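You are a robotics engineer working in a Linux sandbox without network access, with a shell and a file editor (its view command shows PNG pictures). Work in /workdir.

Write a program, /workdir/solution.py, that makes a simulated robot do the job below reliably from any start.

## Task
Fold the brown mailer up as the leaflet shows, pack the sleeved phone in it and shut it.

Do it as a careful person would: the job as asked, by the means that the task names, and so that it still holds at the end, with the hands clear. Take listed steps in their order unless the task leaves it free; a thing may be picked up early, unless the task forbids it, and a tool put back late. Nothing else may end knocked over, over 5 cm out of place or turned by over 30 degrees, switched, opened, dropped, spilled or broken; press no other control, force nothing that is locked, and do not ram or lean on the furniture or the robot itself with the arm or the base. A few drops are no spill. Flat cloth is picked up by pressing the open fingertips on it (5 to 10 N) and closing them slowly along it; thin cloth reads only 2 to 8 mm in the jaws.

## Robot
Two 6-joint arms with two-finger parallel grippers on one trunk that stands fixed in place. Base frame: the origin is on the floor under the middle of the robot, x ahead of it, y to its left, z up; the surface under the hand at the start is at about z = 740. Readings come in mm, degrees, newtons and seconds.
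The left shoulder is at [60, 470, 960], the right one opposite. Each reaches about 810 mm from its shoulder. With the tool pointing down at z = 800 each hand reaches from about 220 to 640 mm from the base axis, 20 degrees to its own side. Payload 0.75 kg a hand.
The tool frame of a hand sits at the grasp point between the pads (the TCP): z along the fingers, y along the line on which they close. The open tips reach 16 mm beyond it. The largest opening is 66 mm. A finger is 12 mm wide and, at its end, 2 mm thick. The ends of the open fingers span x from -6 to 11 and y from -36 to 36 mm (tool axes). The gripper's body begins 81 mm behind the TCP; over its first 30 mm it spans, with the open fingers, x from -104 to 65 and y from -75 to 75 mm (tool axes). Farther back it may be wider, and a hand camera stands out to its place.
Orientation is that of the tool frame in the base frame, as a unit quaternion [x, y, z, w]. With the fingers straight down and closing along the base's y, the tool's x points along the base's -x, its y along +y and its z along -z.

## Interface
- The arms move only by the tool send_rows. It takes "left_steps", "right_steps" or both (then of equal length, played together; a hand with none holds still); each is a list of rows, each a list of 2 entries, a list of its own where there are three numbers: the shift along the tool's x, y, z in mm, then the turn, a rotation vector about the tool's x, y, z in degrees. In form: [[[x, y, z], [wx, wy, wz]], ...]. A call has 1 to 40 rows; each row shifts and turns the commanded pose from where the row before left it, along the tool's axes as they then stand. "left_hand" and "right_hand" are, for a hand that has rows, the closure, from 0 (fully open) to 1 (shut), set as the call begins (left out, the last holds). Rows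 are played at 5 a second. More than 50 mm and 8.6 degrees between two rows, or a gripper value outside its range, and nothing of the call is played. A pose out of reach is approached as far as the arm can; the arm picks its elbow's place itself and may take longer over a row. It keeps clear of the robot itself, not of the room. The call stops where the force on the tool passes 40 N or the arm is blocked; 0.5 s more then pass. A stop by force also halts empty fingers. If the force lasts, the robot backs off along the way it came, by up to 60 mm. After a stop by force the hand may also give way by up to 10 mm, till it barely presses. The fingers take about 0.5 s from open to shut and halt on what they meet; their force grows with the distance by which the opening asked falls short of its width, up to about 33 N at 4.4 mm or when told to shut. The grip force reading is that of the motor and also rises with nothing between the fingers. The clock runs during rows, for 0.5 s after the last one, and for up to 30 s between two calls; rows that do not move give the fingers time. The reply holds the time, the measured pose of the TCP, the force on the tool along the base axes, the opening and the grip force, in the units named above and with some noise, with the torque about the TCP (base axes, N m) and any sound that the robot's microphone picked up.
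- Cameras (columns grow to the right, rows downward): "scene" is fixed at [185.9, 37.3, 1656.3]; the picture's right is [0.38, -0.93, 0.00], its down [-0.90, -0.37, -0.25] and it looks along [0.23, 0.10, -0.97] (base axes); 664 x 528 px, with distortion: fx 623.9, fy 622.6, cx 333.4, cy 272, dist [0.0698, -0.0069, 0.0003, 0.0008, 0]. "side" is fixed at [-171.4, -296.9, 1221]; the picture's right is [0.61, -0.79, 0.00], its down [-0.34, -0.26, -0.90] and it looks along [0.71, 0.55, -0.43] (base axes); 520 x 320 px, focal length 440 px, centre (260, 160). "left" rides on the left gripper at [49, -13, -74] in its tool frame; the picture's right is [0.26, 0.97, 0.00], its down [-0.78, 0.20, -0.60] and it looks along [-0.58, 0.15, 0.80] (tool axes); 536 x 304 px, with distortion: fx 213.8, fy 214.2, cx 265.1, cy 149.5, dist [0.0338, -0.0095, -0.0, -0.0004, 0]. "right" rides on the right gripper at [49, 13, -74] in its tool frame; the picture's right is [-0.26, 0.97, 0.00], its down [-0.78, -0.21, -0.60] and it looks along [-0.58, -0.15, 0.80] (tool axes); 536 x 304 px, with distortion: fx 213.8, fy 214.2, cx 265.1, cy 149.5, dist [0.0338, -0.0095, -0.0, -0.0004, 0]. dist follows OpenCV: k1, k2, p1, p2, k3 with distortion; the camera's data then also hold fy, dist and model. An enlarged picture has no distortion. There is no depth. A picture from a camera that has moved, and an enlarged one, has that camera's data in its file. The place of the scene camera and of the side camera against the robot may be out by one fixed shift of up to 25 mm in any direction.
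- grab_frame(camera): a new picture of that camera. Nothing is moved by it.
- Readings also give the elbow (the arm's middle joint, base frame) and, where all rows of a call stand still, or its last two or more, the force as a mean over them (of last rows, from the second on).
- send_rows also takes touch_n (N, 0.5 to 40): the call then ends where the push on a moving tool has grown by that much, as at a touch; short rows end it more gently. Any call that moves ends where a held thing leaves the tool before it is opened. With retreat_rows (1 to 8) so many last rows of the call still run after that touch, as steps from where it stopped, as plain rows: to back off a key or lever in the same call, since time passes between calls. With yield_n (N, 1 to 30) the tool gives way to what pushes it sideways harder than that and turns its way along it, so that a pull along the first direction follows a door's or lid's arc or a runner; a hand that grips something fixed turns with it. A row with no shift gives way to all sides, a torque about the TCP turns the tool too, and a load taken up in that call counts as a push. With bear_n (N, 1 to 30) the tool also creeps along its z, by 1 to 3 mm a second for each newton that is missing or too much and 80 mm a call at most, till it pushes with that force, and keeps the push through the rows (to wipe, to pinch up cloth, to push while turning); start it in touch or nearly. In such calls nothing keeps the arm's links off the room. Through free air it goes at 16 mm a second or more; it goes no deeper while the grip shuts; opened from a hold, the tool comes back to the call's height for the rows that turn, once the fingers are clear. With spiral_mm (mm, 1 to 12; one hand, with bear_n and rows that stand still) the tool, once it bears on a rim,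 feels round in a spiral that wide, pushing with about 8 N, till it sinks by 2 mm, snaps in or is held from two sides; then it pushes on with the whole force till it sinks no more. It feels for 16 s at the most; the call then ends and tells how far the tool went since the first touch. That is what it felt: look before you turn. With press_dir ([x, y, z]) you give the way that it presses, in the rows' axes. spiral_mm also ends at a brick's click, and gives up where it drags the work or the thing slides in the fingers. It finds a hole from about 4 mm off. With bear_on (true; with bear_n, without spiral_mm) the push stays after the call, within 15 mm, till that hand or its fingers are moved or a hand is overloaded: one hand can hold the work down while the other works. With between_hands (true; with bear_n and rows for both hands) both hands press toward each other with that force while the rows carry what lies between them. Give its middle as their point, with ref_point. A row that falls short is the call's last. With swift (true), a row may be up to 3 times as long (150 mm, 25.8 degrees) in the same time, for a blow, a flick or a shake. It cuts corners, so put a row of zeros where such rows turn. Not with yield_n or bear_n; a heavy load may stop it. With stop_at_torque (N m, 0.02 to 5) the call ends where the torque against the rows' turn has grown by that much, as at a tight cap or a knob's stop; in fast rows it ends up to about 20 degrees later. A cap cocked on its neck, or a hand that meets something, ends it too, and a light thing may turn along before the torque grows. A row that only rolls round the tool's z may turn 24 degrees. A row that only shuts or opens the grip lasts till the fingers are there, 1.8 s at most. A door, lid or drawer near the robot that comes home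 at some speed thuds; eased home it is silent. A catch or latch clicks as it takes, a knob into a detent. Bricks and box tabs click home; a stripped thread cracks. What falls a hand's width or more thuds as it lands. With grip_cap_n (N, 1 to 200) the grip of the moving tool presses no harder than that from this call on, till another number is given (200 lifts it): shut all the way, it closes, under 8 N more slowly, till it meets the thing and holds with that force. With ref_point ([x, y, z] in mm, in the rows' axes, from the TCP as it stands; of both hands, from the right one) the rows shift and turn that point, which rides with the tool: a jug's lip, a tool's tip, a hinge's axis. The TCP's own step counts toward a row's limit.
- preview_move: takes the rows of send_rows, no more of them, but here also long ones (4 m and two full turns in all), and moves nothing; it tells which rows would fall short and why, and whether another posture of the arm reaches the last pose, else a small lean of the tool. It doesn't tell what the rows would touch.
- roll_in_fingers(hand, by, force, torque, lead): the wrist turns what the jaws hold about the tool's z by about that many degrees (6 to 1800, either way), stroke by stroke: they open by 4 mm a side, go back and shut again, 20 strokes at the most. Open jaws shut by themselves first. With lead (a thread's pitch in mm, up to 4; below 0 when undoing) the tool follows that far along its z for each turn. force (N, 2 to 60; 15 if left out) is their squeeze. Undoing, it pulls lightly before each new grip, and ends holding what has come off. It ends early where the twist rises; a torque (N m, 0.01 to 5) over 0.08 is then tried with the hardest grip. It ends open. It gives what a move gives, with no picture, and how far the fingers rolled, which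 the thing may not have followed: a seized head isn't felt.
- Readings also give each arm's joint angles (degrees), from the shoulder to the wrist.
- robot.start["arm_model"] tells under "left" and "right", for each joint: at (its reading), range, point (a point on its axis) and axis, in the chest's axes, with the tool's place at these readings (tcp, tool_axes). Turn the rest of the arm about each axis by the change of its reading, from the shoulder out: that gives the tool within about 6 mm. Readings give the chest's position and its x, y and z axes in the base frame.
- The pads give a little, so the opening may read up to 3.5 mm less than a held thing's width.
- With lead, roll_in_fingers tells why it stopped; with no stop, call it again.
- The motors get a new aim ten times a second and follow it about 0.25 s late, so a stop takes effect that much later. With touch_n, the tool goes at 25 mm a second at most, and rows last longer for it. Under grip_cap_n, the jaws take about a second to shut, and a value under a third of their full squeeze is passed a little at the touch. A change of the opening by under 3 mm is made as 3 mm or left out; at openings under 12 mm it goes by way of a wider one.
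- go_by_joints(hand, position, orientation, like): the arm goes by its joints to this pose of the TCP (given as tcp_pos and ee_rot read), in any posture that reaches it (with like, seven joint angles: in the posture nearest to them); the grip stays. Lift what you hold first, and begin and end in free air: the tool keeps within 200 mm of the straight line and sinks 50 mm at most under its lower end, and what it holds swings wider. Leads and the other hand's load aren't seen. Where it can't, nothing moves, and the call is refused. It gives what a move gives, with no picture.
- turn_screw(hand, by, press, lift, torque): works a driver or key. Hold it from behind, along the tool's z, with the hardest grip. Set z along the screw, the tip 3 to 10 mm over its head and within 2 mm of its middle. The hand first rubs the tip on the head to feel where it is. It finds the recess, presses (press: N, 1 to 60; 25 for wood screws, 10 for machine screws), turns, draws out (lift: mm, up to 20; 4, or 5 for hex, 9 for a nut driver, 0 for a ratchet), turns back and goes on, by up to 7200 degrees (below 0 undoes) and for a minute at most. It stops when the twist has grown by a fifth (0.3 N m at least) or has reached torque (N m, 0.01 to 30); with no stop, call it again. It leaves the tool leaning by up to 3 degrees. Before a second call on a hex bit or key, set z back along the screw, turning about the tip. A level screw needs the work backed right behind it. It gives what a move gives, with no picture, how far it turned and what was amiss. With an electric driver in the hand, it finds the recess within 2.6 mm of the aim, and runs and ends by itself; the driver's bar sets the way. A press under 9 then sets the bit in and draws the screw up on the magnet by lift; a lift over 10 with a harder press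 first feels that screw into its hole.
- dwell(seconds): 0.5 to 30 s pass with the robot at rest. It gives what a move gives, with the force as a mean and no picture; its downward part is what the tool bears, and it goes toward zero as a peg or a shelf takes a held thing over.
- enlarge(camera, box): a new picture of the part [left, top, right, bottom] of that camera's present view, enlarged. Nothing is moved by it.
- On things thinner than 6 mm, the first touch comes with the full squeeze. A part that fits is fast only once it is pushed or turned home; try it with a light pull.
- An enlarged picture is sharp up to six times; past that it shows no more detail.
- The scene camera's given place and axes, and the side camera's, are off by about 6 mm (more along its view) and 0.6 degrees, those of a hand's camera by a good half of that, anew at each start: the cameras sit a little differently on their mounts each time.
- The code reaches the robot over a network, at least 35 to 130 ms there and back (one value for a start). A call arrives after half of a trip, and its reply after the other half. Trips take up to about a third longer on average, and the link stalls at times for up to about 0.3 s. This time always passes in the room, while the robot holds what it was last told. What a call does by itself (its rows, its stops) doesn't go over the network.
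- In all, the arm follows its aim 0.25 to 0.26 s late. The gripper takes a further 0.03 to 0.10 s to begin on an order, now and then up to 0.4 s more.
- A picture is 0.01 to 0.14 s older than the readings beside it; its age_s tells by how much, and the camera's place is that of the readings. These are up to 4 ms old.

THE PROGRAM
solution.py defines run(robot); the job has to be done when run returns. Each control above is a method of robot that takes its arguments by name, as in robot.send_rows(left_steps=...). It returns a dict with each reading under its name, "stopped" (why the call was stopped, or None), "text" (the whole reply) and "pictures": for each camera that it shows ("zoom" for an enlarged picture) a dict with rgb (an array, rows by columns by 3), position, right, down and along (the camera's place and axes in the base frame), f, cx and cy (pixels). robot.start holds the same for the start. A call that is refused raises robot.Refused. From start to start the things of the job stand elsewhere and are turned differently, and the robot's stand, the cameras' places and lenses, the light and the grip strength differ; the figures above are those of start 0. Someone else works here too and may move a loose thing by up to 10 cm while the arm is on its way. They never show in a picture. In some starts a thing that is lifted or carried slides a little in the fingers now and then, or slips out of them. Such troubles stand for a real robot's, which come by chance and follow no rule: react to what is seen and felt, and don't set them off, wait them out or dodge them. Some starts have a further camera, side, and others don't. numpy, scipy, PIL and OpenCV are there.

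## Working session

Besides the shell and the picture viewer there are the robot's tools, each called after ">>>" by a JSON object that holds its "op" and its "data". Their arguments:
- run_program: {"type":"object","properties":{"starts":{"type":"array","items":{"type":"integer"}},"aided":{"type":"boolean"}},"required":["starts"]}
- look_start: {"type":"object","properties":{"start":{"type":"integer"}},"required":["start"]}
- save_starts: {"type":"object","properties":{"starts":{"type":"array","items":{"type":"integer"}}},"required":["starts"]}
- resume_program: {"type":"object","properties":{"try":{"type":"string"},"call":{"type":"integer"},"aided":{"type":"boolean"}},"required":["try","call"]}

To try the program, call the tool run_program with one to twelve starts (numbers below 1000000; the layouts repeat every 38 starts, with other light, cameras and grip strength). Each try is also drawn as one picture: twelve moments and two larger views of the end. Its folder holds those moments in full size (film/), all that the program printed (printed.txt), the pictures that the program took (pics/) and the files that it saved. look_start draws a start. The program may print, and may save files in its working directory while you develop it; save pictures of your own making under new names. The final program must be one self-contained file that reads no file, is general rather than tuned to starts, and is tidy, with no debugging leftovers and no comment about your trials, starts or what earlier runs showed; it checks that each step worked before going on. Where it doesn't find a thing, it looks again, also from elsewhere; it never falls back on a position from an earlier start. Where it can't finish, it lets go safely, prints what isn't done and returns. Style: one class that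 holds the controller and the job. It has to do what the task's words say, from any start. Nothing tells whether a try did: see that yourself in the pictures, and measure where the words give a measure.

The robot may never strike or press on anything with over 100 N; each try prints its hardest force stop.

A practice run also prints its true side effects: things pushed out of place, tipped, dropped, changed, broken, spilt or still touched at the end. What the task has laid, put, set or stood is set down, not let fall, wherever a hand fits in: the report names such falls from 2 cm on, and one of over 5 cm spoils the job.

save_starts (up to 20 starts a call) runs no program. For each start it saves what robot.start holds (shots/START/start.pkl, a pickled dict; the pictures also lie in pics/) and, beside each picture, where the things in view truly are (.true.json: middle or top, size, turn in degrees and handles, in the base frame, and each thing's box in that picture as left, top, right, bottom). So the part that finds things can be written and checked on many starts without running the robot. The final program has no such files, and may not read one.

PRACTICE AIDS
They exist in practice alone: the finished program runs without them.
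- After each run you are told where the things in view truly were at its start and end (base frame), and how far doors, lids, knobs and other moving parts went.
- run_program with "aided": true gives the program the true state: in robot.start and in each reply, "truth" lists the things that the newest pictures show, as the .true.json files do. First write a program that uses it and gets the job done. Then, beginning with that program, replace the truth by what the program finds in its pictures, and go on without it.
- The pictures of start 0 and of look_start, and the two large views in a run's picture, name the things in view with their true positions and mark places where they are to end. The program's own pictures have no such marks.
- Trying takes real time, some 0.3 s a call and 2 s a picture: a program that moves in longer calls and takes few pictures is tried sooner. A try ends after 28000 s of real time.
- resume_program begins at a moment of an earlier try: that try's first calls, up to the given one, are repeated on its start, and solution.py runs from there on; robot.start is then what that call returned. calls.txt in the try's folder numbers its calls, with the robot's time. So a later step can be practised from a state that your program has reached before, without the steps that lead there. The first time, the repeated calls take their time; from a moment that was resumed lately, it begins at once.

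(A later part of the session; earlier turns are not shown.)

```bash
cd /workdir; cat src/a_base.py src/b_vision.py
```

```text
"""Fold the brown mailer, pack the sleeved phone in it and shut it.

Lengths are in mm, angles in degrees and forces in N. The mailer's frame has its
origin under the middle of the base panel, x along its length and y toward the lid.
"""
import itertools
import math
import re
from types import SimpleNamespace

import cv2
import numpy as np
from scipy.optimize import least_squares
from scipy.spatial.transform import Rotation

inv = np.linalg.inv
norm = np.linalg.norm


# ---------------------------------------------------------------- geometry

def sin(a):
    return np.sin(np.radians(a))


def cos(a):
    return np.cos(np.radians(a))


def wrap(a):
    return (a + 180) % 360 - 180


def rot(x=0., y=0., z=0.):
    """Rotation matrix of a rotation vector."""
    angle = math.sqrt(x * x + y * y + z * z)
    if angle < 1e-9:
        return np.eye(3)
    k = np.array([[0, -z, y], [z, 0, -x], [-y, x, 0]]) / angle
    return np.eye(3) + sin(angle) * k + (1 - cos(angle)) * k @ k


def rotvec(matrix):
    return np.degrees(Rotation.from_matrix(matrix).as_rotvec())


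def pose(position=(0, 0, 0), turn=np.eye(3)):
    result = np.eye(4)
    result[:3, :3], result[:3, 3] = turn, position
    return result


def apply(frame, points):
    return np.asarray(points, float) @ frame[:3, :3].T + frame[:3, 3]


def on_table(x, y, yaw):
    return pose((x, y, TABLE), rot(z=yaw))


def yaw_of(frame):
    return math.degrees(math.atan2(frame[1, 0], frame[0, 0]))


def near(frame, other, mm, degrees):
    return norm(frame[:2, 3] - other[:2, 3]) <= mm and abs(wrap(yaw_of(frame) - yaw_of(other))) <= degrees


def steps(first, last, size):
    """Evenly spaced values after `first` up to `last`, at most `size` apart."""
    return np.linspace(first, last, max(1, math.ceil(abs(last - first) / size)) + 1)[1:]


def between(start, end, mm=8, degrees=3):
    """Poses on the table that lead evenly from one to another, both included."""
    shift, turn = end[:2, 3] - start[:2, 3], wrap(yaw_of(end) - yaw_of(start))
    count = math.ceil(max(1, norm(shift) / mm, abs(turn) / degrees))
    return [on_table(*(start[:2, 3] + shift * t), yaw_of(start) + turn * t) for t in np.linspace(0, 1, count + 1)]


# ---------------------------------------------------------------- the arms

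TABLE = 740.
HANDS = ('left', 'right')
SIDE = {'left': 1, 'right': -1}
OTHER = {'left': 'right', 'right': 'left'}
OPEN = 66.
TIP = np.array([3.5, 0, 16])
JOINT_RANGE = np.array([[-175, 175], [-104, 71], [2, 178], [-175, 175], [11, 126], [-175, 175]])
JOINT_STIFFNESS = np.radians([150, 265, 240, 70, 82, 50])   # N m per degree
# Outer corners of the gripper's rail and cameras, in the tool frame.
GRIPPER = np.array([(x, side * y, z) for x, y, z in ((-35, 75, -81), (25, 75, -81), (-104, 23, -89), (65, 25, -74),
                                                      (22, 45, -64), (30, 30, -200)) for side in (-1, 1)])
STAND = (182, 845)                                          # front and top of the room that the robot's stand takes
LANE = 130                                                  # both arms can work on the mailer so far to the left
ACROSS = np.arange(-400, 600, 2)                            # places across the table, from right to left
SURVEY = ((40, 80, 0), (50, 80, -70), (10, 65, 0), (60, 55, -50), (105, 55, -30), (90, 55, 40), (60, 60, 100))
CAMERA_MOUNT = {'left': pose((48.7, -12.85, -73.7), rot(-31.14, -23.96, 72.43)),
                'right': pose((48.7, 12.85, -73.7), rot(-25.67, -33.37, 100.79))}


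class Trouble(Exception):
    """A move was stopped or cannot be made."""


def links(hand, q):
    """Frames of the six joints and of the tool."""
    s = SIDE[hand]
    frames = [pose((60, 470 * s, 960), rot(z=-s * q[0]))]
    for shift, turn in (((0, 0, 0), rot(y=q[1])), ((59.55, 0, 300), rot(y=q[2] - 90)),
                        ((200, 0, 0), rot(x=-s * q[3])), ((100, 0, 0), rot(y=q[4])),
                        ((100, 0, 0), rot(x=-s * q[5])), ((99.7, 0, 0), rot(y=90))):
        frames.append(frames[-1] @ pose(shift, turn))
    return frames


def tool_pose(hand, q):
    return links(hand, q)[-1]


def joints_for(hand, target):
    """Joint angles for a tool pose, with the wrist bent downward."""
    s = SIDE[hand]
    upper, slant = math.hypot(59.55, 300), math.degrees(math.atan2(59.55, 300))
    wrist = target[:3, 3] - 199.7 * target[:3, 2] - (60, 470 * s, 960)
    out, far = math.hypot(*wrist[:2]), norm(wrist)
    spread = (upper ** 2 + far ** 2 - 300 ** 2) / (2 * upper * far)
    if spread > 1:
        raise Trouble(f'the {hand} hand cannot reach so far')
    up = math.atan2(wrist[2], out) + math.acos(spread)
    q1 = -s * math.degrees(math.atan2(wrist[1], wrist[0]))
    q2 = 90 - math.degrees(up) - slant
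    q3 = 90 - q2 - math.degrees(math.atan2(wrist[2] - upper * math.sin(up), out - upper * math.cos(up)))
    r = (rot(z=-s * q1) @ rot(y=q2 + q3 - 90)).T @ target[:3, :3] @ rot(y=-90)
    return np.array([q1, q2, q3, -s * math.degrees(math.atan2(r[1, 0], -r[2, 0])),
                     math.degrees(math.acos(np.clip(r[0, 0], -1, 1))),
                     -s * math.degrees(math.atan2(r[0, 1], r[0, 2]))])


def leeway(q):
    """Distance of the nearest joint from the end of its range."""
    return min((q - JOINT_RANGE[:, 0]).min(), (JOINT_RANGE[:, 1] - q).min())


def overdrive(hand, q, heading, force, point):
    """How far to command each joint beyond q to beat sag and friction and to push with a force."""
    frames, s = links(hand, q), SIDE[hand]
    elbow, wrist = (math.hypot(*(frames[i][:2, 3] - frames[0][:2, 3])) / 1000 for i in (2, 4))
    sag = np.array([0, .21 + .25 * elbow + 2.3 * wrist, .21 + .37 * (wrist - elbow), 0, .02, 0])
    friction = np.array([.15, .61 + 1.84 * elbow + .2 * wrist, .41, .14, .17, .17])
    contact = apply(frames[-1], point)
    torque = [sign * np.cross(frame[:3, axis], contact - frame[:3, 3]) @ force / 1000
              for frame, axis, sign in zip(frames, (2, 1, 1, 0, 1, 0), (-s, 1, 1, -s, 1, -s))]
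    return heading * friction - sag + torque / JOINT_STIFFNESS


def aim(azimuth, dip, roll=0.):
    """Tool axes with the fingers along an azimuth, dipped below level; at roll 0 the jaws are level."""
    return rot(z=azimuth) @ rot(y=dip - 90) @ np.diag([-1., 1, -1]) @ rot(z=roll)


def upright(hand, position, heading, lean):
    """Tool axes with the fingers down, leant so that they point away from the shoulder."""
    away = np.asarray(position[:2]) - (60, 470 * SIDE[hand])
    away = away * lean / norm(away)
    return rot(away[1], -away[0]) @ aim(heading, 90)


def leaning(x, y, heading):
    """Tool axes with the fingers down and the wrist leant toward x and y by so many degrees."""
    return rot(-y, x) @ aim(heading, 90)


def facing(position, target, roll):
    """Tool pose that has a target in the free half of its camera's picture."""
    x, y, z = np.asarray(target) - position
    return place(position, aim(math.degrees(math.atan2(y, x)), math.degrees(math.atan2(-z, math.hypot(x, y))), roll) @ rot(y=18))


def place(position, axes, point=TIP):
    """Tool pose that brings a point of the tool to a position."""
    return pose(np.asarray(position, float) - axes @ point, axes)


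def fingertip(finger, opening, back=0.):
    """Point on the pad of a finger (+1 or -1 along the tool's y), `back` mm from its end."""
    return np.array([3.5, finger * opening / 2, 16 - back])


def touching(frame, spot, axes, finger=0, opening=0):
    """Tool pose that has one finger, or else the shut fingers, touch a panel's outer face at a spot."""
    halves = (0, finger) if finger else (-1, 1)
    corners = np.array([(x, half * thick, z) for xs, thick, z in (((-6, 6), 2, 0), ((-13.5, 9), 11, -22))
                        for x in xs for half in halves])
    depth = (corners @ axes.T @ frame[:3, 2]).max()
    return place(apply(frame, spot) - depth * frame[:3, 2], axes, fingertip(finger, opening))


def line(start, end, mm, degrees):
    """Tool poses that take the fingertips straight from one pose to another."""
    turn = rotvec(end[:3, :3] @ start[:3, :3].T)
    first, last = apply(start, TIP), apply(end, TIP)
    count = max(1, math.ceil(norm(last - first) / mm), math.ceil(norm(turn) / degrees))
    return [place(first + (last - first) * t, rot(*turn * t) @ start[:3, :3]) for t in steps(0, count, 1) / count]


# ---------------------------------------------------------------- the mailer

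CARD = 2.8
MID = CARD / 2
BLANK_MIDDLE = np.array([0, 43, 0])


def mirrored(half):
    return half + [(-x, y) for x, y in half[::-1] if x]


def die_cut():
    """For each panel: its parent, a point on its crease, the crease's axis and its flat outline."""
    ear = [(90, 56.4), (135.5, 56.6), (139.2, 60.6), (139.2, 81), (114.3, 95.2), (90, 96.8)]
    inner = [(145.1, 51.2), (187.3, 48.3), (187.3, 38.5), (190.1, 36.7), (190.1, 19.5), (187.3, 17.7)]
    wing = [(82, 101.3), (87.7, 102.4), (93.7, 106), (99.6, 112.3), (105.6, 121), (111.5, 132.3),
            (117.5, 145.8), (117.5, 184.5), (82, 196.8)]
    across = lambda half: half + [(x, -y) for x, y in half[::-1]]
    panels = {
        'base': (None, None, None, mirrored([(93.2, -54), (93.2, 54)])),
        'front': ('base', (0, -54), (-1, 0),
                  mirrored([(0, -88.3), (5.4, -89.7), (9.4, -93.6), (10.8, -99), (90, -99), (90, -54)])),
        'back': ('base', (0, 54), (1, 0), mirrored([(90, 54), (90, 99)])),
        'lid': ('back', (0, 99), (1, 0), mirrored([(82, 99), (82, 203.5)])),
        'tuck': ('lid', (0, 203.5), (1, 0),
                 mirrored([(77.2, 203.5), (77.2, 220.5), (75.5, 229), (70.8, 236), (63.6, 240.8), (55.2, 242.5)]))}
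    for hand in HANDS:
        s = -SIDE[hand]
        for name, parent, crease, outline in (
                ('outer', 'base', 93.2, across([(93.2, 54), (98.5, 55.3), (138.2, 55.3)])),
                ('top', f'{hand} outer', 138.2, across([(138.2, 51.2), (145.1, 51.2)])),
                ('inner', f'{hand} top', 145.1, across(inner)),
                ('front ear', 'front', 90, [(x, -y) for x, y in ear]),
                ('back ear', 'back', 90, ear),
                ('wing', 'lid', 82, wing)):
            panels[f'{hand} {name}'] = (parent, (s * crease, 0), (0, -s), [(s * x, y) for x, y in outline])
    return panels


PANELS = die_cut()


def panel_frames(box, angles):
    """Frames that carry each panel from the flat blank to its place."""
    frames = {'base': box}
    for name, (parent, crease, axis, _) in PANELS.items():
        if parent:
            turn = rot(axis[0] * angles.get(name, 0), axis[1] * angles.get(name, 0))
            pivot = np.array([*crease, MID])
            frames[name] = frames[parent] @ pose(pivot - turn @ pivot, turn)
    return frames


def span(lengths, angles):
    """End of a chain of panels, as inward distance from its first crease and height."""
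    slopes = np.cumsum(angles)
    return np.array([-np.dot(lengths, cos(slopes)), MID + np.dot(lengths, sin(slopes))])


# ---------------------------------------------------------------- pictures

# Hues as the logarithms of red and of blue over green.
HUES = {'grey': (0, -.03), 'table': (-.19, -.14), 'card': (.21, -.32), 'paper': (.06, -.15), 'tray': (-.18, .24),
        'sleeve': (.27, -.02), 'phone': (.6, -.08), 'label': (.08, -.6), 'other': (-.5, .55)}
KIND = {name: index for index, name in enumerate(HUES)}
PHONE_KINDS = ('sleeve', 'phone', 'label')


def camera_frame(picture):
    u, _, v = np.linalg.svd(np.c_[picture['right'], picture['down'], picture['along']])
    return pose(picture['position'], u @ v)


def make_view(picture, frame):
    """A picture with its camera, balanced in colour by the table, and what each pixel shows."""
    rgb = cv2.GaussianBlur(picture['rgb'].astype(np.float32), (0, 0), .7) + 4
    hue = np.log(rgb[..., ::2] / rgb[..., 1:2])
    table = (norm(hue - HUES['table'], axis=2) < .13) & (rgb[..., 1] > 40)
    if table.mean() > .02:
        cast = (np.median(hue[table], axis=0) - HUES['table']).astype(np.float32)
        hue -= cast
        rgb[..., ::2] /= np.exp(cast)
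    kinds = np.argmin([((hue - np.float32(known)) ** 2).sum(2) for known in HUES.values()], axis=0).astype(np.uint8)
    bright = np.median(rgb[table, 1]) if table.any() else 120
    kinds[(rgb.max(2) < 25) | (kinds == KIND['paper']) & (rgb[..., 1] < .75 * bright)] = KIND['grey']
    return SimpleNamespace(rgb=rgb, kinds=kinds, bright=bright, frame=frame, centre=np.array([picture['cx'], picture['cy']]) - .5,
                           focal=np.array([picture['f'], picture.get('fy', picture['f'])]),
                           dist=picture.get('dist', np.zeros(5)))


def project(view, points, frame=None):
    """Pixels of points; those that the lens cannot see land far outside the picture."""
    local = apply(inv(view.frame if frame is None else frame), points)
    seen = norm(local[..., :2], axis=-1) < 1.6 * local[..., 2]
    x, y = np.moveaxis(local[..., :2] / np.where(seen, local[..., 2], 1e9)[..., None], -1, 0)
    k1, k2, p1, p2, k3 = view.dist
    r = x * x + y * y
    bent = np.stack([x * k + 2 * p1 * x * y + p2 * (r + 2 * x * x), y * k + p1 * (r + 2 * y * y) + 2 * p2 * x * y], -1)
    return np.where(seen[..., None], bent * view.focal + view.centre, -1000)


def sample(image, pixels, smooth=True):
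    return cv2.remap(image, pixels.astype(np.float32), None, cv2.INTER_LINEAR if smooth else cv2.INTER_NEAREST)


def table_map(view, xs, ys):
    """What a view shows at a grid of places on the table."""
    x, y = np.meshgrid(xs, ys, indexing='ij')
    return sample(view.kinds, project(view, np.stack([x, y, 0 * x + TABLE], -1)), smooth=False)


def worth(kinds):
    """For each kind of pixel, whether it speaks for a thing of some kinds or against it."""
    return np.array([1 if name in kinds else 0 if name in ('grey', 'paper') else -1 for name in HUES], np.float32)


def search(views, solids, kinds, guess, reach, turns, cell):
    """The pose near a guess at which some solids best cover the pixels of their kinds, and how well they do."""
    def shadows(view, turn):
        eye, frame = view.frame[:3, 3], guess @ pose(turn=rot(z=turn))
        placed = [apply(frame, solid) - eye for solid in solids]
        return [eye[:2] - guess[:2, 3] + p[:, :2] * (TABLE - eye[2]) / p[:, 2:] for p in placed]

    size = math.ceil((max(norm(np.vstack(shadows(view, turn)), axis=1).max()
                          for view in views for turn in turns[::4]) + 20) / cell)
    offsets = np.arange(-size - reach // cell, size + reach // cell + 1) * cell
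    maps = [worth(kinds)[table_map(view, guess[0, 3] + offsets, guess[1, 3] + offsets)] for view in views]
    band = cv2.getStructuringElement(cv2.MORPH_ELLIPSE, (2 * (12 // cell) + 1,) * 2)
    best = (-1, guess)
    for turn in turns:
        scores = []
        for view, seen in zip(views, maps):
            cover = np.zeros((2 * size + 1,) * 2, np.float32)
            for shadow in shadows(view, turn):
                cv2.fillConvexPoly(cover, cv2.convexHull(np.int32((shadow[:, ::-1] / cell + size) * 16)), 1, shift=4)
            wide = cv2.dilate(cover, band)
            scores.append(cv2.matchTemplate(seen, 2 * cover - wide, cv2.TM_CCORR) / wide.sum())
        i, j = np.unravel_index(np.argmax(sum(scores)), scores[0].shape)
        total = sum(score[i, j] for score in scores)
        if total > best[0]:
            best = total, on_table(guess[0, 3] + offsets[size + i], guess[1, 3] + offsets[size + j], yaw_of(guess) + turn)
    return best[1], best[0]


def block(half_x, half_y, bottom, top):
    return np.array([(x, y, z) for x in (-half_x, half_x) for y in (-half_y, half_y) for z in (bottom, top)], float)


TRAY = block(65, 95, 0, 11)
PHONE = block(28, 63, 4, 28)


def mailer_solids(angles):
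    frames = panel_frames(np.eye(4), angles)
    return [apply(frames[name], [(x, y, MID) for x, y in panel[3]]) for name, panel in PANELS.items()]


def blank_map():
    """The number of the panel at every half millimetre of the flat blank, 0 beside it."""
    image = np.zeros((760, 880), np.uint8)
    for number, panel in enumerate(PANELS.values(), 1):
        cv2.fillPoly(image, [np.int32((np.array(panel[3]) + BLANK_CORNER) * 32)], number, shift=4)
    return image


def rim_samples():
    """Points along the outlines of the panels: their panel, their place and their outward normal."""
    samples = []
    for index, panel in enumerate(PANELS.values()):
        corners = np.array([(x, y, 0.) for x, y in panel[3]])
        following = np.roll(corners, -1, axis=0)
        up = np.array([0, 0, np.sign(np.cross(corners, following)[:, 2].sum())])
        for a, b in zip(corners, following):
            count = round(norm(b - a) / 5)
            samples += [(index, a + (b - a) * (i + .5) / count, np.cross(b - a, up) / norm(b - a)) for i in range(count)]
    return [np.array(column) for column in zip(*samples)]


BLANK_CORNER = np.array([220, 120])
BLANK = blank_map()
RIM_PANEL, RIM_POINT, RIM_NORMAL = rim_samples()


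def sight(view, box):
    """The camera's frame, turned so that the flat blank best covers the card in its picture."""
    inside = np.uint8(BLANK[::16, ::16] > 0)
    rows, columns = np.nonzero(cv2.dilate(inside, np.ones((5, 5), np.uint8)))
    points = apply(box, np.c_[np.c_[columns, rows] * 8 - BLANK_CORNER, 0 * rows])[None]
    signs, seen = 2. * inside[rows, columns] - 1, worth(('card',))[view.kinds]
    turns = itertools.product(range(-14, 15, 2), range(-14, 15, 2), range(-6, 7, 3))
    return max((view.frame @ pose(turn=rot(*turn)) for turn in turns),
               key=lambda frame: sample(seen, project(view, points, frame), smooth=False)[0] @ signs)


def frame_stack(box, angles):
    return np.array(list(panel_frames(box, angles).values()))


def carried(frames, points):
    return np.einsum('nij,nj->ni', frames[:, :3, :3], points) + frames[:, :3, 3]


def hit(number, frame, eye, rays, face):
    """How far along each ray from the eye a panel lies; infinite for the rays that pass it."""
    start, ways = (eye - frame[:3, 3]) @ frame[:3, :3], rays @ frame[:3, :3]
    far = (face - start[2]) / (ways[:, 2] + 1e-9)
    x, y = (np.clip((start[i] + BLANK_CORNER[i] + far * ways[:, i]) * 2 + .5, 0, BLANK.shape[1 - i] - 1).astype(int) for i in (0, 1))
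    return np.where((BLANK[y, x] == number) & (far > 0), far, np.inf)


def first_hit(frames, eye, rays):
    return np.min([hit(number, frame, eye, rays, face) for number, frame in enumerate(frames, 1) for face in (0, CARD)], axis=0)


def judge(view, middle):
    """A function that tells how badly some panel frames explain a view: by card in the wrong
    place, and by changes of shade within a panel."""
    eye = view.frame[:3, 3]
    grid = np.mgrid[-230:231:5, -230:231:5].reshape(2, -1).T
    points = middle + grid @ np.linalg.svd([middle - eye])[2][1:]
    pixels = project(view, points)[None]
    kinds, red = sample(view.kinds, pixels, smooth=False)[0], sample(view.rgb, pixels)[0, :, 0]
    backdrop = np.isin(kinds, (KIND['grey'], KIND['paper'])) & (red > .55 * view.bright)
    plain = np.isin(kinds, (KIND['card'], KIND['table'], KIND['tray'])) | backdrop
    rays, card, shade = points[plain] - eye, kinds[plain] == KIND['card'], np.log(red[plain] + 8)
    known = {}

    def cost(frames):
        depths = [np.full(len(rays), 1e9)]
        for number, frame in enumerate(frames, 1):
            if number not in known or (known[number][0] != frame).any():
                known[number] = frame, hit(number, frame, eye, rays, MID)
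            depths.append(known[number][1])
        panel = np.argmin(depths, axis=0)
        both = card & (panel > 0)
        means = np.bincount(panel[both], shade[both]) / np.bincount(panel[both]).clip(1)
        return (card != (panel > 0)).sum() + np.minimum(((shade[both] - means[panel[both]]) / .5) ** 2, .7).sum()

    return cost


def bend_to_match(views, box, angles, creases):
    """The pose of the mailer, and the angles of some creases, that explain the views best."""
    judges = [judge(view, apply(box, BLANK_MIDDLE + (0, 0, 40))) for view in views]

    def state(x):
        return box @ pose((x[0], x[1], 0), rot(z=x[2] / 2)), {**angles, **dict(zip(creases, x[3:]))}

    def cost(x):
        frames = frame_stack(*state(x))
        return sum(one(frames) for one in judges) + .05 * abs(x - old).sum()

    def polish(x):
        least, moves = cost(x), np.eye(len(x))
        moves = np.vstack([moves, moves[3:-1] - moves[4:]])
        for size in (12, 6, 6, 3, 3):
            for move in np.vstack([moves, -moves]) * size:
                while (trial := cost(x + move)) < least:
                    x, least = x + move, trial
        return x

    old = np.array([0, 0, 0] + [angles[name] for name in creases], float)
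    lowest = [-45 if name.endswith('ear') else 0 for name in creases]
    grids = [np.linspace(low, 90, (19, 10, 6)[len(creases) - 1]) for low in lowest]
    best = polish(min([old] + [np.r_[0, 0, 0, shape] for shape in itertools.product(*grids)], key=cost))
    for index, low in enumerate(lowest, 3):
        best = min([best] + [np.r_[best[:index], angle, best[index + 1:]] for angle in range(low, 100, 9)], key=cost)
    return state(polish(best))


def contour(view, frame, frames):
    """The edges of the mailer that stand out in a view: for each sample its panel, its place on the
    panel, its pixel, the way out across it, and whether more card lies behind it."""
    eye, own = frame[:3, 3], frames[RIM_PANEL]
    local = np.einsum('nji,nj->ni', own[:, :3, :3], eye - own[:, :3, 3]) - RIM_POINT
    above = local[:, 2] > MID
    points = RIM_POINT + np.outer(above != ((local * RIM_NORMAL).sum(1) > 0), (0, 0, CARD))
    places = carried(own, points)
    rays, along = places - eye, carried(own, points + np.cross(RIM_NORMAL, (0, 0, 1))) - places
    out = np.cross(rays, along)
    out *= (np.sign((out * (places - carried(own, RIM_POINT - 3 * RIM_NORMAL + (0, 0, MID)))).sum(1)) / norm(out, axis=1))[:, None]
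    distance = norm(rays, axis=1)
    gap = np.min([(first_hit(frames, eye, rays + out * mm) - 1) * distance for mm in (1, 4.5)], axis=0)
    pixels = project(view, places, frame)
    tangent = project(view, places + along, frame) - pixels
    across = np.c_[tangent[:, 1], -tangent[:, 0]] / (norm(tangent, axis=1, keepdims=True) + 1e-9)
    across *= np.sign((across * (project(view, places + out, frame) - pixels)).sum(1))[:, None]
    keep = (gap > 5) & (pixels > 3).all(1) & (pixels < np.array(view.kinds.shape[::-1]) - 4).all(1)
    return RIM_PANEL[keep], points[keep], pixels[keep], across[keep], np.isfinite(gap[keep])


def edge_offsets(view, pixels, across, inner, reach):
    """How far across each expected edge the picture has one, in pixels, and how clearly."""
    ticks = np.arange(-reach - 3, reach + 3.1, .5)
    spots = pixels[:, None] + across[:, None] * ticks[:, None]
    rgb, kinds = sample(view.rgb, spots), sample(view.kinds, spots, smooth=False)
    red, light = rgb[..., 0] - rgb[..., 1], rgb.sum(2)
    level = light[:, 4:-8] + light[:, 8:-4] + 60
    outline = (red[:, 4:-8] - red[:, 8:-4]) / level * 25 * (kinds[:, 12:] == KIND['table'])
    shading = abs(light[:, 4:-8] - light[:, 8:-4]) / level * 6 * (kinds[:, 12:] == KIND['card'])
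    strength = np.where(inner[:, None], shading, outline) * (kinds[:, :-12] == KIND['card'])
    ticks, rows = ticks[6:-6], np.arange(len(pixels))
    peak = np.clip(np.argmax(strength / (1 + (ticks / reach) ** 2), axis=1), 1, len(ticks) - 2)
    before, at, after = (strength[rows, peak + i] for i in (-1, 0, 1))
    fine = np.clip((before - after) / np.minimum(before - 2 * at + after, -1e-6), -1, 1) / 4
    open_to_view = np.isin(kinds[:, [0, -1]], (KIND['card'], KIND['table'])).all(1)
    return ticks[peak] + fine, np.clip(2 * at - .3, 0, 1), open_to_view


def fit(views, box, angles, slack, reaches):
    """Move the mailer, its creases and the cameras till the model's edges lie on those in the views. The slack
    tells how far 'box' and 'camera' (mm, degrees) and each named crease may be off. Gives the box,
    the angles, the cameras' frames and the share of the unhidden outline that was found in place."""
    creases = [name for name in slack if name in PANELS]
    sigma = np.r_[np.array(slack['box'])[[0, 0, 1]], [slack[name] for name in creases],
                  np.tile(np.repeat(slack['camera'], 3), len(views))]

    def state(x):
        moves = x[3 + len(creases):].reshape(-1, 6)
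        return (box @ pose((x[0], x[1], 0), rot(z=x[2])),
                {**angles, **{name: angles[name] + change for name, change in zip(creases, x[3:])}},
                [view.frame @ pose(move[:3], rot(*move[3:])) for view, move in zip(views, moves)])

    def misses(x):
        *shape, cameras = state(x)
        frames = frame_stack(*shape)
        return np.concatenate([((project(view, carried(frames[panels], points), camera) - targets) * across).sum(1)
                               for view, camera, (panels, points, targets, across, *_) in zip(views, cameras, edges)])

    x = np.zeros(len(sigma))
    for reach in reaches:
        *shape, cameras = state(x)
        edges = []
        for view, camera in zip(views, cameras):
            panels, points, pixels, across, inner = contour(view, camera, frame_stack(*shape))
            offsets, clear, shown = edge_offsets(view, pixels, across, inner, reach) if len(panels) else (inner,) * 3
            edges.append((panels, points, pixels + across * offsets[:, None], across, clear, inner, shown & ~inner))
        clear, inner, outline = (np.concatenate([edge[i] for edge in edges]) for i in (4, 5, 6))
        miss = misses(x)
        slopes = np.array([(misses(x + step) - miss) / .01 for step in np.eye(len(x)) * .01]).T
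        change = np.zeros(len(x))
        for _ in range(5):
            weights = clear * np.where(inner, .3, 1) / (1 + ((miss + slopes @ change) * 4 / reach) ** 2) / reach
            change = -np.linalg.solve(slopes.T @ (slopes * weights[:, None]) + np.diag(sigma ** -2.),
                                      slopes.T @ (weights * miss) + x / sigma ** 2)
        x += change
    return (*state(x), ((abs(misses(x)) < 1.2) & (clear > .2) & outline).sum() / max(120, outline.sum()))
```

```bash
cd /workdir; cat src/c_motion.py src/d_look.py
```

```text
class MailerJob:
    """The controller of both arms and the job that they do."""

    def __init__(self, robot):
        self.robot = robot
        self.reply = robot.start
        self.zero = {h: np.zeros(6) for h in HANDS}       # true joint angles minus their readings
        self.mount = dict(CAMERA_MOUNT)
        self.command, self.goal, self.heading, self.force = {}, {}, {}, {}
        self.contact = {h: TIP for h in HANDS}            # the point of each tool that pushes
        self.opening = {h: OPEN for h in HANDS}
        self.gate = {h: None for h in HANDS}              # where a hand at work came in
        for hand in HANDS:
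            self.adopt(hand)
        self.scene_frame, self.overview, self.surveys = None, None, []
        self.edge = 270                                   # where the table begins
        self.far = np.full(len(ACROSS), 520)              # how far ahead it is free
        self.box = self.tray = self.tray_place = self.phone = None
        self.angle = dict.fromkeys(PANELS, 0.)
        self.fixed = {'base'}                             # panels that can turn no more
        self.clicks, self.tray_moved = 0, False

    # ------------------------------------------------------------ moving the arms

    def read_pose(self, hand):
        return pose(self.reply[hand + '_tcp_pos'], Rotation.from_quat(self.reply[hand + '_ee_rot']).as_matrix())

    def joints(self, hand):
        return joints_for(hand, self.read_pose(hand)) + self.zero[hand]

    def where(self, hand):
        """The true pose of a tool."""
        return tool_pose(hand, self.joints(hand))

    def wanted(self, hand):
        return tool_pose(hand, self.goal[hand])

    def holding(self, hand):
        """The command that a stop leaves behind: the one that holds the sagging arm where it is."""
        q = self.joints(hand)
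        return tool_pose(hand, q - self.zero[hand] + overdrive(hand, q, 0, np.zeros(3), TIP))

    def adopt(self, hand):
        """Go on from the measured pose."""
        self.command[hand], self.goal[hand] = self.holding(hand), self.joints(hand)
        self.heading[hand], self.force[hand] = np.zeros(6), np.zeros(3)

    def solve(self, hand, target):
        q = joints_for(hand, target)
        if leeway(q) < 0:
            raise Trouble(f'a joint of the {hand} arm would pass its range')
        return q

    def room(self, hand, poses):
        """How far some tool poses keep from the ends of the joints' ranges, the stand and the leaflet."""
        least = np.inf
        for target in poses:
            x, _, z = apply(target, GRIPPER).T
            clear = min(np.maximum(x - STAND[0], z - STAND[1]).min(), (self.far.min() + .5 * (z - TABLE) - x).min())
            try:
                least = min(least, leeway(joints_for(hand, target)), clear / 2)
            except Trouble:
                return -99
        return least

    def commands(self, hand, path, forces=None):
        """The poses to command for a path of joint angles, pushing with the given forces (base axes)."""
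        poses = []
        for q, force in zip(path, forces or [self.force[hand]] * len(path)):
            if abs(q - self.goal[hand]).max() > 60:
                raise Trouble(f'the {hand} wrist would flip')
            self.heading[hand] = np.clip(self.heading[hand] + (q - self.goal[hand]) / .04, -1, 1)
            self.goal[hand], self.force[hand] = q, np.asarray(force, float)
            extra = overdrive(hand, q, self.heading[hand], self.force[hand], self.contact[hand])
            poses.append(tool_pose(hand, q - self.zero[hand] + extra))
        return poses

    def send(self, commands, loaded=False, **options):
        """Play equally long lists of commanded poses for one hand or both. Card that slides
        out of the jaws ends a call; unless the hand is loaded, the move then goes on."""
        todo = [dict(zip(commands, poses)) for poses in zip(*commands.values())]
        while todo:
            rows, origin = {hand: [] for hand in todo[0]}, []
            for index, poses in enumerate(todo):
                changes = [inv(self.command[hand]) @ poses[hand] for hand in poses]
                parts = max(math.ceil(max(norm(c[:3, 3]) / 49, norm(rotvec(c[:3, :3])) / 8.5, 1)) for c in changes)
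                if len(origin) + parts > 40:
                    break
                origin += [index] * parts
                for (hand, target), change in zip(poses.items(), changes):
                    shift, turn = change[:3, 3] / parts, rotvec(change[:3, :3]) / parts
                    rows[hand] += [[(rot(*turn * i).T @ shift).tolist(), turn.tolist()] for i in range(parts)]
                    self.command[hand] = target
            self.reply = self.robot.send_rows(**{hand + '_steps': rows[hand] for hand in rows}, **options)
            self.clicks += str(self.reply.get('heard')).count('click')
            cause = self.reply['stopped'] or next((key for key in self.reply if 'out of reach' in key), None)
            if not cause:
                todo = todo[origin[-1] + 1:]
            elif 'left the tool' in cause and not loaded:
                row = re.search(r'row (\d+)', cause)
                done = origin[min(int(row[1]), len(origin)) - 1] if row else origin[-1]
                todo = [{**self.command, **poses} for poses in todo[done:]]
                self.command = {hand: self.holding(hand) for hand in HANDS}
            else:
                for hand in HANDS:
                    self.adopt(hand)
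                raise Trouble(cause)

    def play(self, hand, path, forces=None, grip=None, **options):
        """Go through joint angles, one a row."""
        if grip is not None:
            options[hand + '_hand'] = 1 - grip / OPEN
            self.opening[hand] = grip
        self.send({hand: self.commands(hand, path, forces)}, **options)

    def follow(self, hand, poses, forces=None, **options):
        """Go through tool poses and let the arm settle at the last."""
        path = [self.solve(hand, target) for target in poses]
        self.play(hand, path + path[-1:], forces and list(forces) + list(forces)[-1:], **options)

    def glide(self, hand, target, mm=25, degrees=7, **options):
        self.follow(hand, line(self.wanted(hand), target, mm, degrees), **options)

    def shift(self, hand, vector, mm=25, **options):
        self.glide(hand, pose(vector) @ self.wanted(hand), mm, **options)

    def stay(self, hand, rows=4, force=None, **options):
        """Keep the pose while the force changes or the fingers move."""
        before = self.force[hand]
        after = before if force is None else np.array(force, float)
        self.play(hand, [self.goal[hand]] * rows, [before + (after - before) * min(1, (i + 1) / 3) for i in range(rows)], **options)

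    def swing(self, hand, target, **options):
        """Go to a pose by the joints, through free air."""
        start, end = self.goal[hand], self.solve(hand, target)
        count = max(1, math.ceil((abs(end - start) / (6, 6, 6, 10, 8, 12)).max()))
        path = [start + (end - start) * t for t in steps(0, count, 1) / count] + [end]
        self.play(hand, path, [np.zeros(3)] * len(path), **options)

    def jump(self, hand, target):
        """Go to a pose by the robot's own joint move, which also sets the command anew."""
        q = self.solve(hand, target)
        command = tool_pose(hand, q - self.zero[hand])
        self.reply = self.robot.go_by_joints(
            hand=hand, position=command[:3, 3].tolist(),
            orientation=Rotation.from_matrix(command[:3, :3]).as_quat().tolist(),
            like=np.insert(q - self.zero[hand], 2, 0).tolist())
        self.adopt(hand)
        self.command[hand], self.goal[hand] = command, q

    def wait(self, seconds):
        self.reply = self.robot.dwell(seconds=seconds)

    def rest_pose(self, hand):
        return facing(np.array([240., 300 * SIDE[hand], 950]), (365, 0, 780), 0)

    def enter(self, hand, target, opening, out=120, up=80):
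        """Come to a pose near the work from above and from the hand's own side."""
        self.gate[hand] = gate = pose((0, out * SIDE[hand], up)) @ target
        self.swing(hand, gate, grip=opening)
        self.glide(hand, target)
        if self.gate[OTHER[hand]] is None:
            self.check_still()

    def leave(self, hand, up=0):
        """Lift off the work, go out the way the hand came in, and rest."""
        if up:
            self.stay(hand, 3, force=(0, 0, 0))
            self.shift(hand, (0, 0, up), 12)
        if self.gate[hand] is not None:
            self.glide(hand, self.gate[hand])
            self.gate[hand] = None
        self.contact[hand] = TIP
        self.swing(hand, self.rest_pose(hand), grip=OPEN)
        self.jump(hand, self.rest_pose(hand))

    def withdraw(self):
        """Let go, draw both hands back along their fingers and rest them."""
        for hand in sorted(HANDS, key=lambda hand: -self.where(hand)[2, 3]):
            self.gate[hand] = None
            if norm(self.where(hand)[:3, 3] - self.rest_pose(hand)[:3, 3]) < 25:
                continue
            try:
                self.goal[hand] = self.joints(hand)
                self.stay(hand, force=(0, 0, 0), grip=min(OPEN, self.reply[hand + '_opening'] + 12), grip_cap_n=200)
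                self.shift(hand, -50 * self.wanted(hand)[:3, 2], 10)
                self.shift(hand, (0, 90 * SIDE[hand], 70))
            except (Trouble, self.robot.Refused) as trouble:
                print(f'drawing the {hand} hand back: {trouble}')
            self.jump(hand, self.rest_pose(hand))
            self.contact[hand] = TIP

    def press(self, hand, target, force):
        """Set the fingertips down where a pose has them touch, and bear on that surface."""
        self.glide(hand, pose((0, 0, 6)) @ target, 10)
        self.glide(hand, pose((0, 0, -2)) @ target, 2)
        for _ in range(3):
            self.goal[hand] = self.joints(hand)
            self.stay(hand, force=(0, 0, -force))
            if self.reply[hand + '_ft_force'][2] > force + 2:
                break

    # ------------------------------------------------------------ looking

    def take(self, name, reply, key):
        """A view from a picture of a camera, with the camera where it truly is."""
        picture = reply['pictures'][key]
        view = make_view(picture, camera_frame(picture))
        if name in HANDS:
            view.readings = joints_for(name, view.frame @ inv(CAMERA_MOUNT[name]))
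            view.frame = tool_pose(name, view.readings + self.zero[name]) @ self.mount[name]
        elif self.scene_frame is not None:
            view.frame = self.scene_frame
        return view

    def view(self, name):
        view = self.take(name, self.robot.grab_frame(camera=name), name)
        if name == 'scene':
            self.overview = view
        return view

    def close_view(self, hand, point, half_width):
        """An enlarged view of the surroundings of a point."""
        picture = self.robot.start['pictures'][hand]
        x, y, depth = apply(inv(self.where(hand) @ self.mount[hand]), point)
        size = np.array(picture['rgb'].shape[1::-1])
        half = np.minimum(picture['f'] * half_width / depth * np.array([1, .8]), size / 2)
        middle = np.clip(np.array([picture['cx'], picture['cy']]) + picture['f'] * np.array([x, y]) / depth, half, size - half)
        return self.take(hand, self.robot.enlarge(camera=hand, box=np.r_[middle - half, middle + half].astype(int).tolist()), 'zoom')

    def find_blank(self):
        """Find the flat blank anywhere on the table: from above, else with the hands' cameras."""
        for name in ('scene',) + HANDS:
            view = self.view(name)
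            box, quality = search([view], mailer_solids({}), ('card',), on_table(380, 60, 0), 360, np.arange(0, 360, 4), 6)
            if quality > .35:
                self.box, *_, share = fit([view], box, self.angle, {'box': (20, 5), 'camera': (.1, .01)}, (8, 4, 2, 2))
                if share > .35:
                    return view
        raise Trouble('the blank was not found')

    def survey(self):
        """Photograph the flat blank from many postures, and learn from that where the arms and cameras truly are."""
        for _ in range(3):
            self.find_blank()
            before, shots = self.box, []
            centre = apply(before, BLANK_MIDDLE)
            for hand in HANDS:
                s = SIDE[hand]
                anchor = np.array([np.clip(centre[0], 330, 390), s * np.clip(s * centre[1], 30, 230), TABLE])
                for azimuth, dip, roll in SURVEY:
                    spot = anchor - aim(-s * azimuth, dip)[:, 2] * (140 + .4 * norm(anchor - centre))
                    target = facing(spot, centre, s * roll)
                    if self.room(hand, [target]) > 3:
                        self.swing(hand, target)
                        self.stay(hand, 1)
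                        shots += self.locate_camera(hand)
                self.leave(hand)
            scene = self.find_blank()
            if norm(self.box[:3, 3] - before[:3, 3]) < 3 and min(sum(shot[0] == h for shot in shots) for h in HANDS) >= 3:
                self.surveys.append((before, shots))
                self.adjust(scene)
                return
        raise Trouble('the cameras could not be matched to the blank')

    def locate_camera(self, hand):
        """The joint readings of a hand and the frame of its camera over the blank, if it sees enough."""
        view = self.view(hand)
        view.frame = sight(view, self.box)
        _, _, (frame,), share = fit([view], self.box, self.angle, {'box': (.01, .01), 'camera': (20, 6)}, (16, 8, 4, 2, 2, 2))
        self.note('shot', hand, share)
        return [(hand, view.readings, inv(self.box) @ frame)] if share > .75 else []

    def adjust(self, scene):
        """Solve for the zeros of the joints, the mounts of the cameras and the places of the surveyed blanks."""
        def unpack(x):
            zeros = dict(zip(HANDS, (x[:6], x[12:18])))
            mounts = {hand: CAMERA_MOUNT[hand] @ pose(m[:3], rot(*m[3:])) for hand, m in zip(HANDS, (x[6:12], x[18:24]))}
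            return zeros, mounts, [box @ pose((a, b, 0), rot(z=c)) for (box, _), (a, b, c) in zip(self.surveys, x[24:].reshape(-1, 3))]

        def misses(x):
            zeros, mounts, boxes = unpack(x)
            rows = [.4 * x / sigma]
            for box, (_, shots) in zip(boxes, self.surveys):
                for hand, q, frame in shots:
                    seen, expected = box @ frame, tool_pose(hand, q + zeros[hand]) @ mounts[hand]
                    rows += [apply(seen - expected, (0, 0, 110)), 2 * rotvec(seen[:3, :3] @ expected[:3, :3].T)]
            return np.concatenate(rows)

        sigma = np.array(([.5, .7, .7, 2, 2, 2] + [2.5] * 3 + [.3] * 3) * 2 + [30, 30, 5] * len(self.surveys))
        result = least_squares(misses, np.zeros(len(sigma)), loss='soft_l1', f_scale=1.5, x_scale=sigma)
        self.note('adjust', result.fun[len(sigma):].std(), result.x)
        zeros, self.mount, boxes = unpack(result.x)
        for hand in HANDS:
            self.goal[hand] = self.goal[hand] + zeros[hand] - self.zero[hand]
        self.zero = zeros
        scene.frame = camera_frame(self.robot.start['pictures']['scene'])
        seen, *_ = fit([scene], search([scene], mailer_solids({}), ('card',), boxes[-1], 90, np.arange(-4, 5), 3)[0],
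                       self.angle, {'box': (20, 5), 'camera': (.1, .01)}, (6, 3, 2))
        scene.frame = boxes[-1] @ inv(seen) @ scene.frame
        self.box, _, (self.scene_frame,), _ = fit([scene], boxes[-1], self.angle, {'box': (.01, .01), 'camera': (15, .6)}, (3, 2, 2))

    def find_limits(self):
        """Learn where the table begins, and where the leaflet stands on it."""
        view, xs = self.view('scene'), np.arange(420, 760, 2)
        nearby = table_map(view, range(160, 320, 4), range(-260, 460, 4))
        self.edge = 160 + 4 * np.argmax((nearby == KIND['table']).sum(1) > 25)
        paper = np.uint8(table_map(view, xs, ACROSS) == KIND['paper'])
        for x, y, _ in apply(self.box, RIM_POINT):          # the blurred rim of the card has the hue of paper
            cv2.circle(paper, (round((y - ACROSS[0]) / 2), round((x - xs[0]) / 2)), 4, 0, -1)
        paper = cv2.morphologyEx(paper, cv2.MORPH_OPEN, np.ones((3, 3), np.uint8))
        count, labels, stats, _ = cv2.connectedComponentsWithStats(cv2.dilate(paper, np.ones((9, 9), np.uint8)))
        taken = np.zeros_like(paper)
        taken[-1] = 1
        for label in range(1, count):
            if stats[label, cv2.CC_STAT_AREA] > 2400:
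                cv2.fillConvexPoly(taken, cv2.convexHull(cv2.findNonZero(paper & (labels == label))), 1)
        self.far = xs[cv2.dilate(taken, np.ones((1, 13), np.uint8)).argmax(0)]

    def find_thing(self, name, solids, kinds, height):
        """Find a thing on the table: from above, else with the right hand's camera from
        several places. Given a height, the hand then measures its place from there."""
        for y in (None, -330, -200, -60, 100):
            view = self.view('scene') if y is None else self.view_down((380, y), 240)
            found, quality = search([view], solids, kinds, on_table(380, -150, 0), 360, np.arange(0, 180, 6), 6)
            if quality > .3 and height:
                view = self.view_down(found[:2, 3], height)
                found, quality = search([view], solids, kinds, found, 80, np.arange(-90, 90, 4), 4)
            self.note(name, found[:2, 3], yaw_of(found), quality)
            if quality > .3:
                return search([view], solids, kinds, found, 6, np.arange(-4, 5), 1)[0]
        raise Trouble(f'the {name} was not found')

    def view_down(self, spot, height):
        """A view from the right hand, held over a spot on the table."""
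        x, y = spot
        above = np.array([np.clip(x - 35, 270, 410), min(y, -110), TABLE + height])
        self.swing('right', facing(above, (x, y, TABLE), 0), grip=OPEN)
        self.stay('right', 2)
        view = self.view('right')
        self.leave('right')
        return view

    def find_tray(self):
        self.tray = self.find_thing('tray', [TRAY], ('tray',) + PHONE_KINDS, 230)

    def find_phone(self, height=None):
        self.phone = self.find_thing('phone', [PHONE], PHONE_KINDS, height)

    def look(self, *creases):
        """Find the mailer's place and the angles of its creases anew; the named ones may have turned far."""
        free = [hand for hand in HANDS if self.gate[hand] is None]
        shapes = [self.angle] + [{**self.angle, name: angle} for name in creases[:1] for angle in (45, 88)]
        for camera, reach, turn in [('scene', 0, 0), ('scene', 132, 40), ('scene', 320, 180)] + [(hand, 320, 180) for hand in free]:
            box, first = self.box, self.view(camera)
            if reach:
                box, _ = max((search([first], mailer_solids(shape), ('card',), box, reach, np.arange(-turn, turn + 1, 4), 4)
                              for shape in shapes), key=lambda found: found[1])
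            views = [first] + [self.close_view(hand, apply(box, (0, 40, 50)), 230) for hand in free]
            box, angles = bend_to_match(views, box, self.angle, creases)
            frames = panel_frames(box, angles)
            slack = {name: 10 if name in creases else .5 if frames[name][2, 2] > .998 else 3 for name in PANELS if name not in self.fixed}
            box, angles, _, share = fit(views, box, angles, {**slack, 'box': (8, 4), 'camera': (1, .25)}, (8, 5, 3, 2, 2))
            self.share = share
            if share > (.75 if reach else .85):
                self.box, self.angle = box, angles
                return
        raise Trouble('the mailer was not found')

    def check_still(self):
        """Make sure that nothing has been moved since the last look from above."""
        before, now = self.overview, self.view('scene')
        things = np.isin(before.kinds, [KIND[name] for name in ('card', 'tray') + PHONE_KINDS])
        bare = np.isin(now.kinds, (KIND['table'], KIND['tray'])) & (now.kinds != before.kinds) & (now.rgb[..., 1] > .6 * now.bright)
        count = cv2.erode(np.uint8(things & bare), np.ones((4, 4), np.uint8)).sum()
        self.still = count
        if count > 80:
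            raise Trouble('something was moved meanwhile')
```

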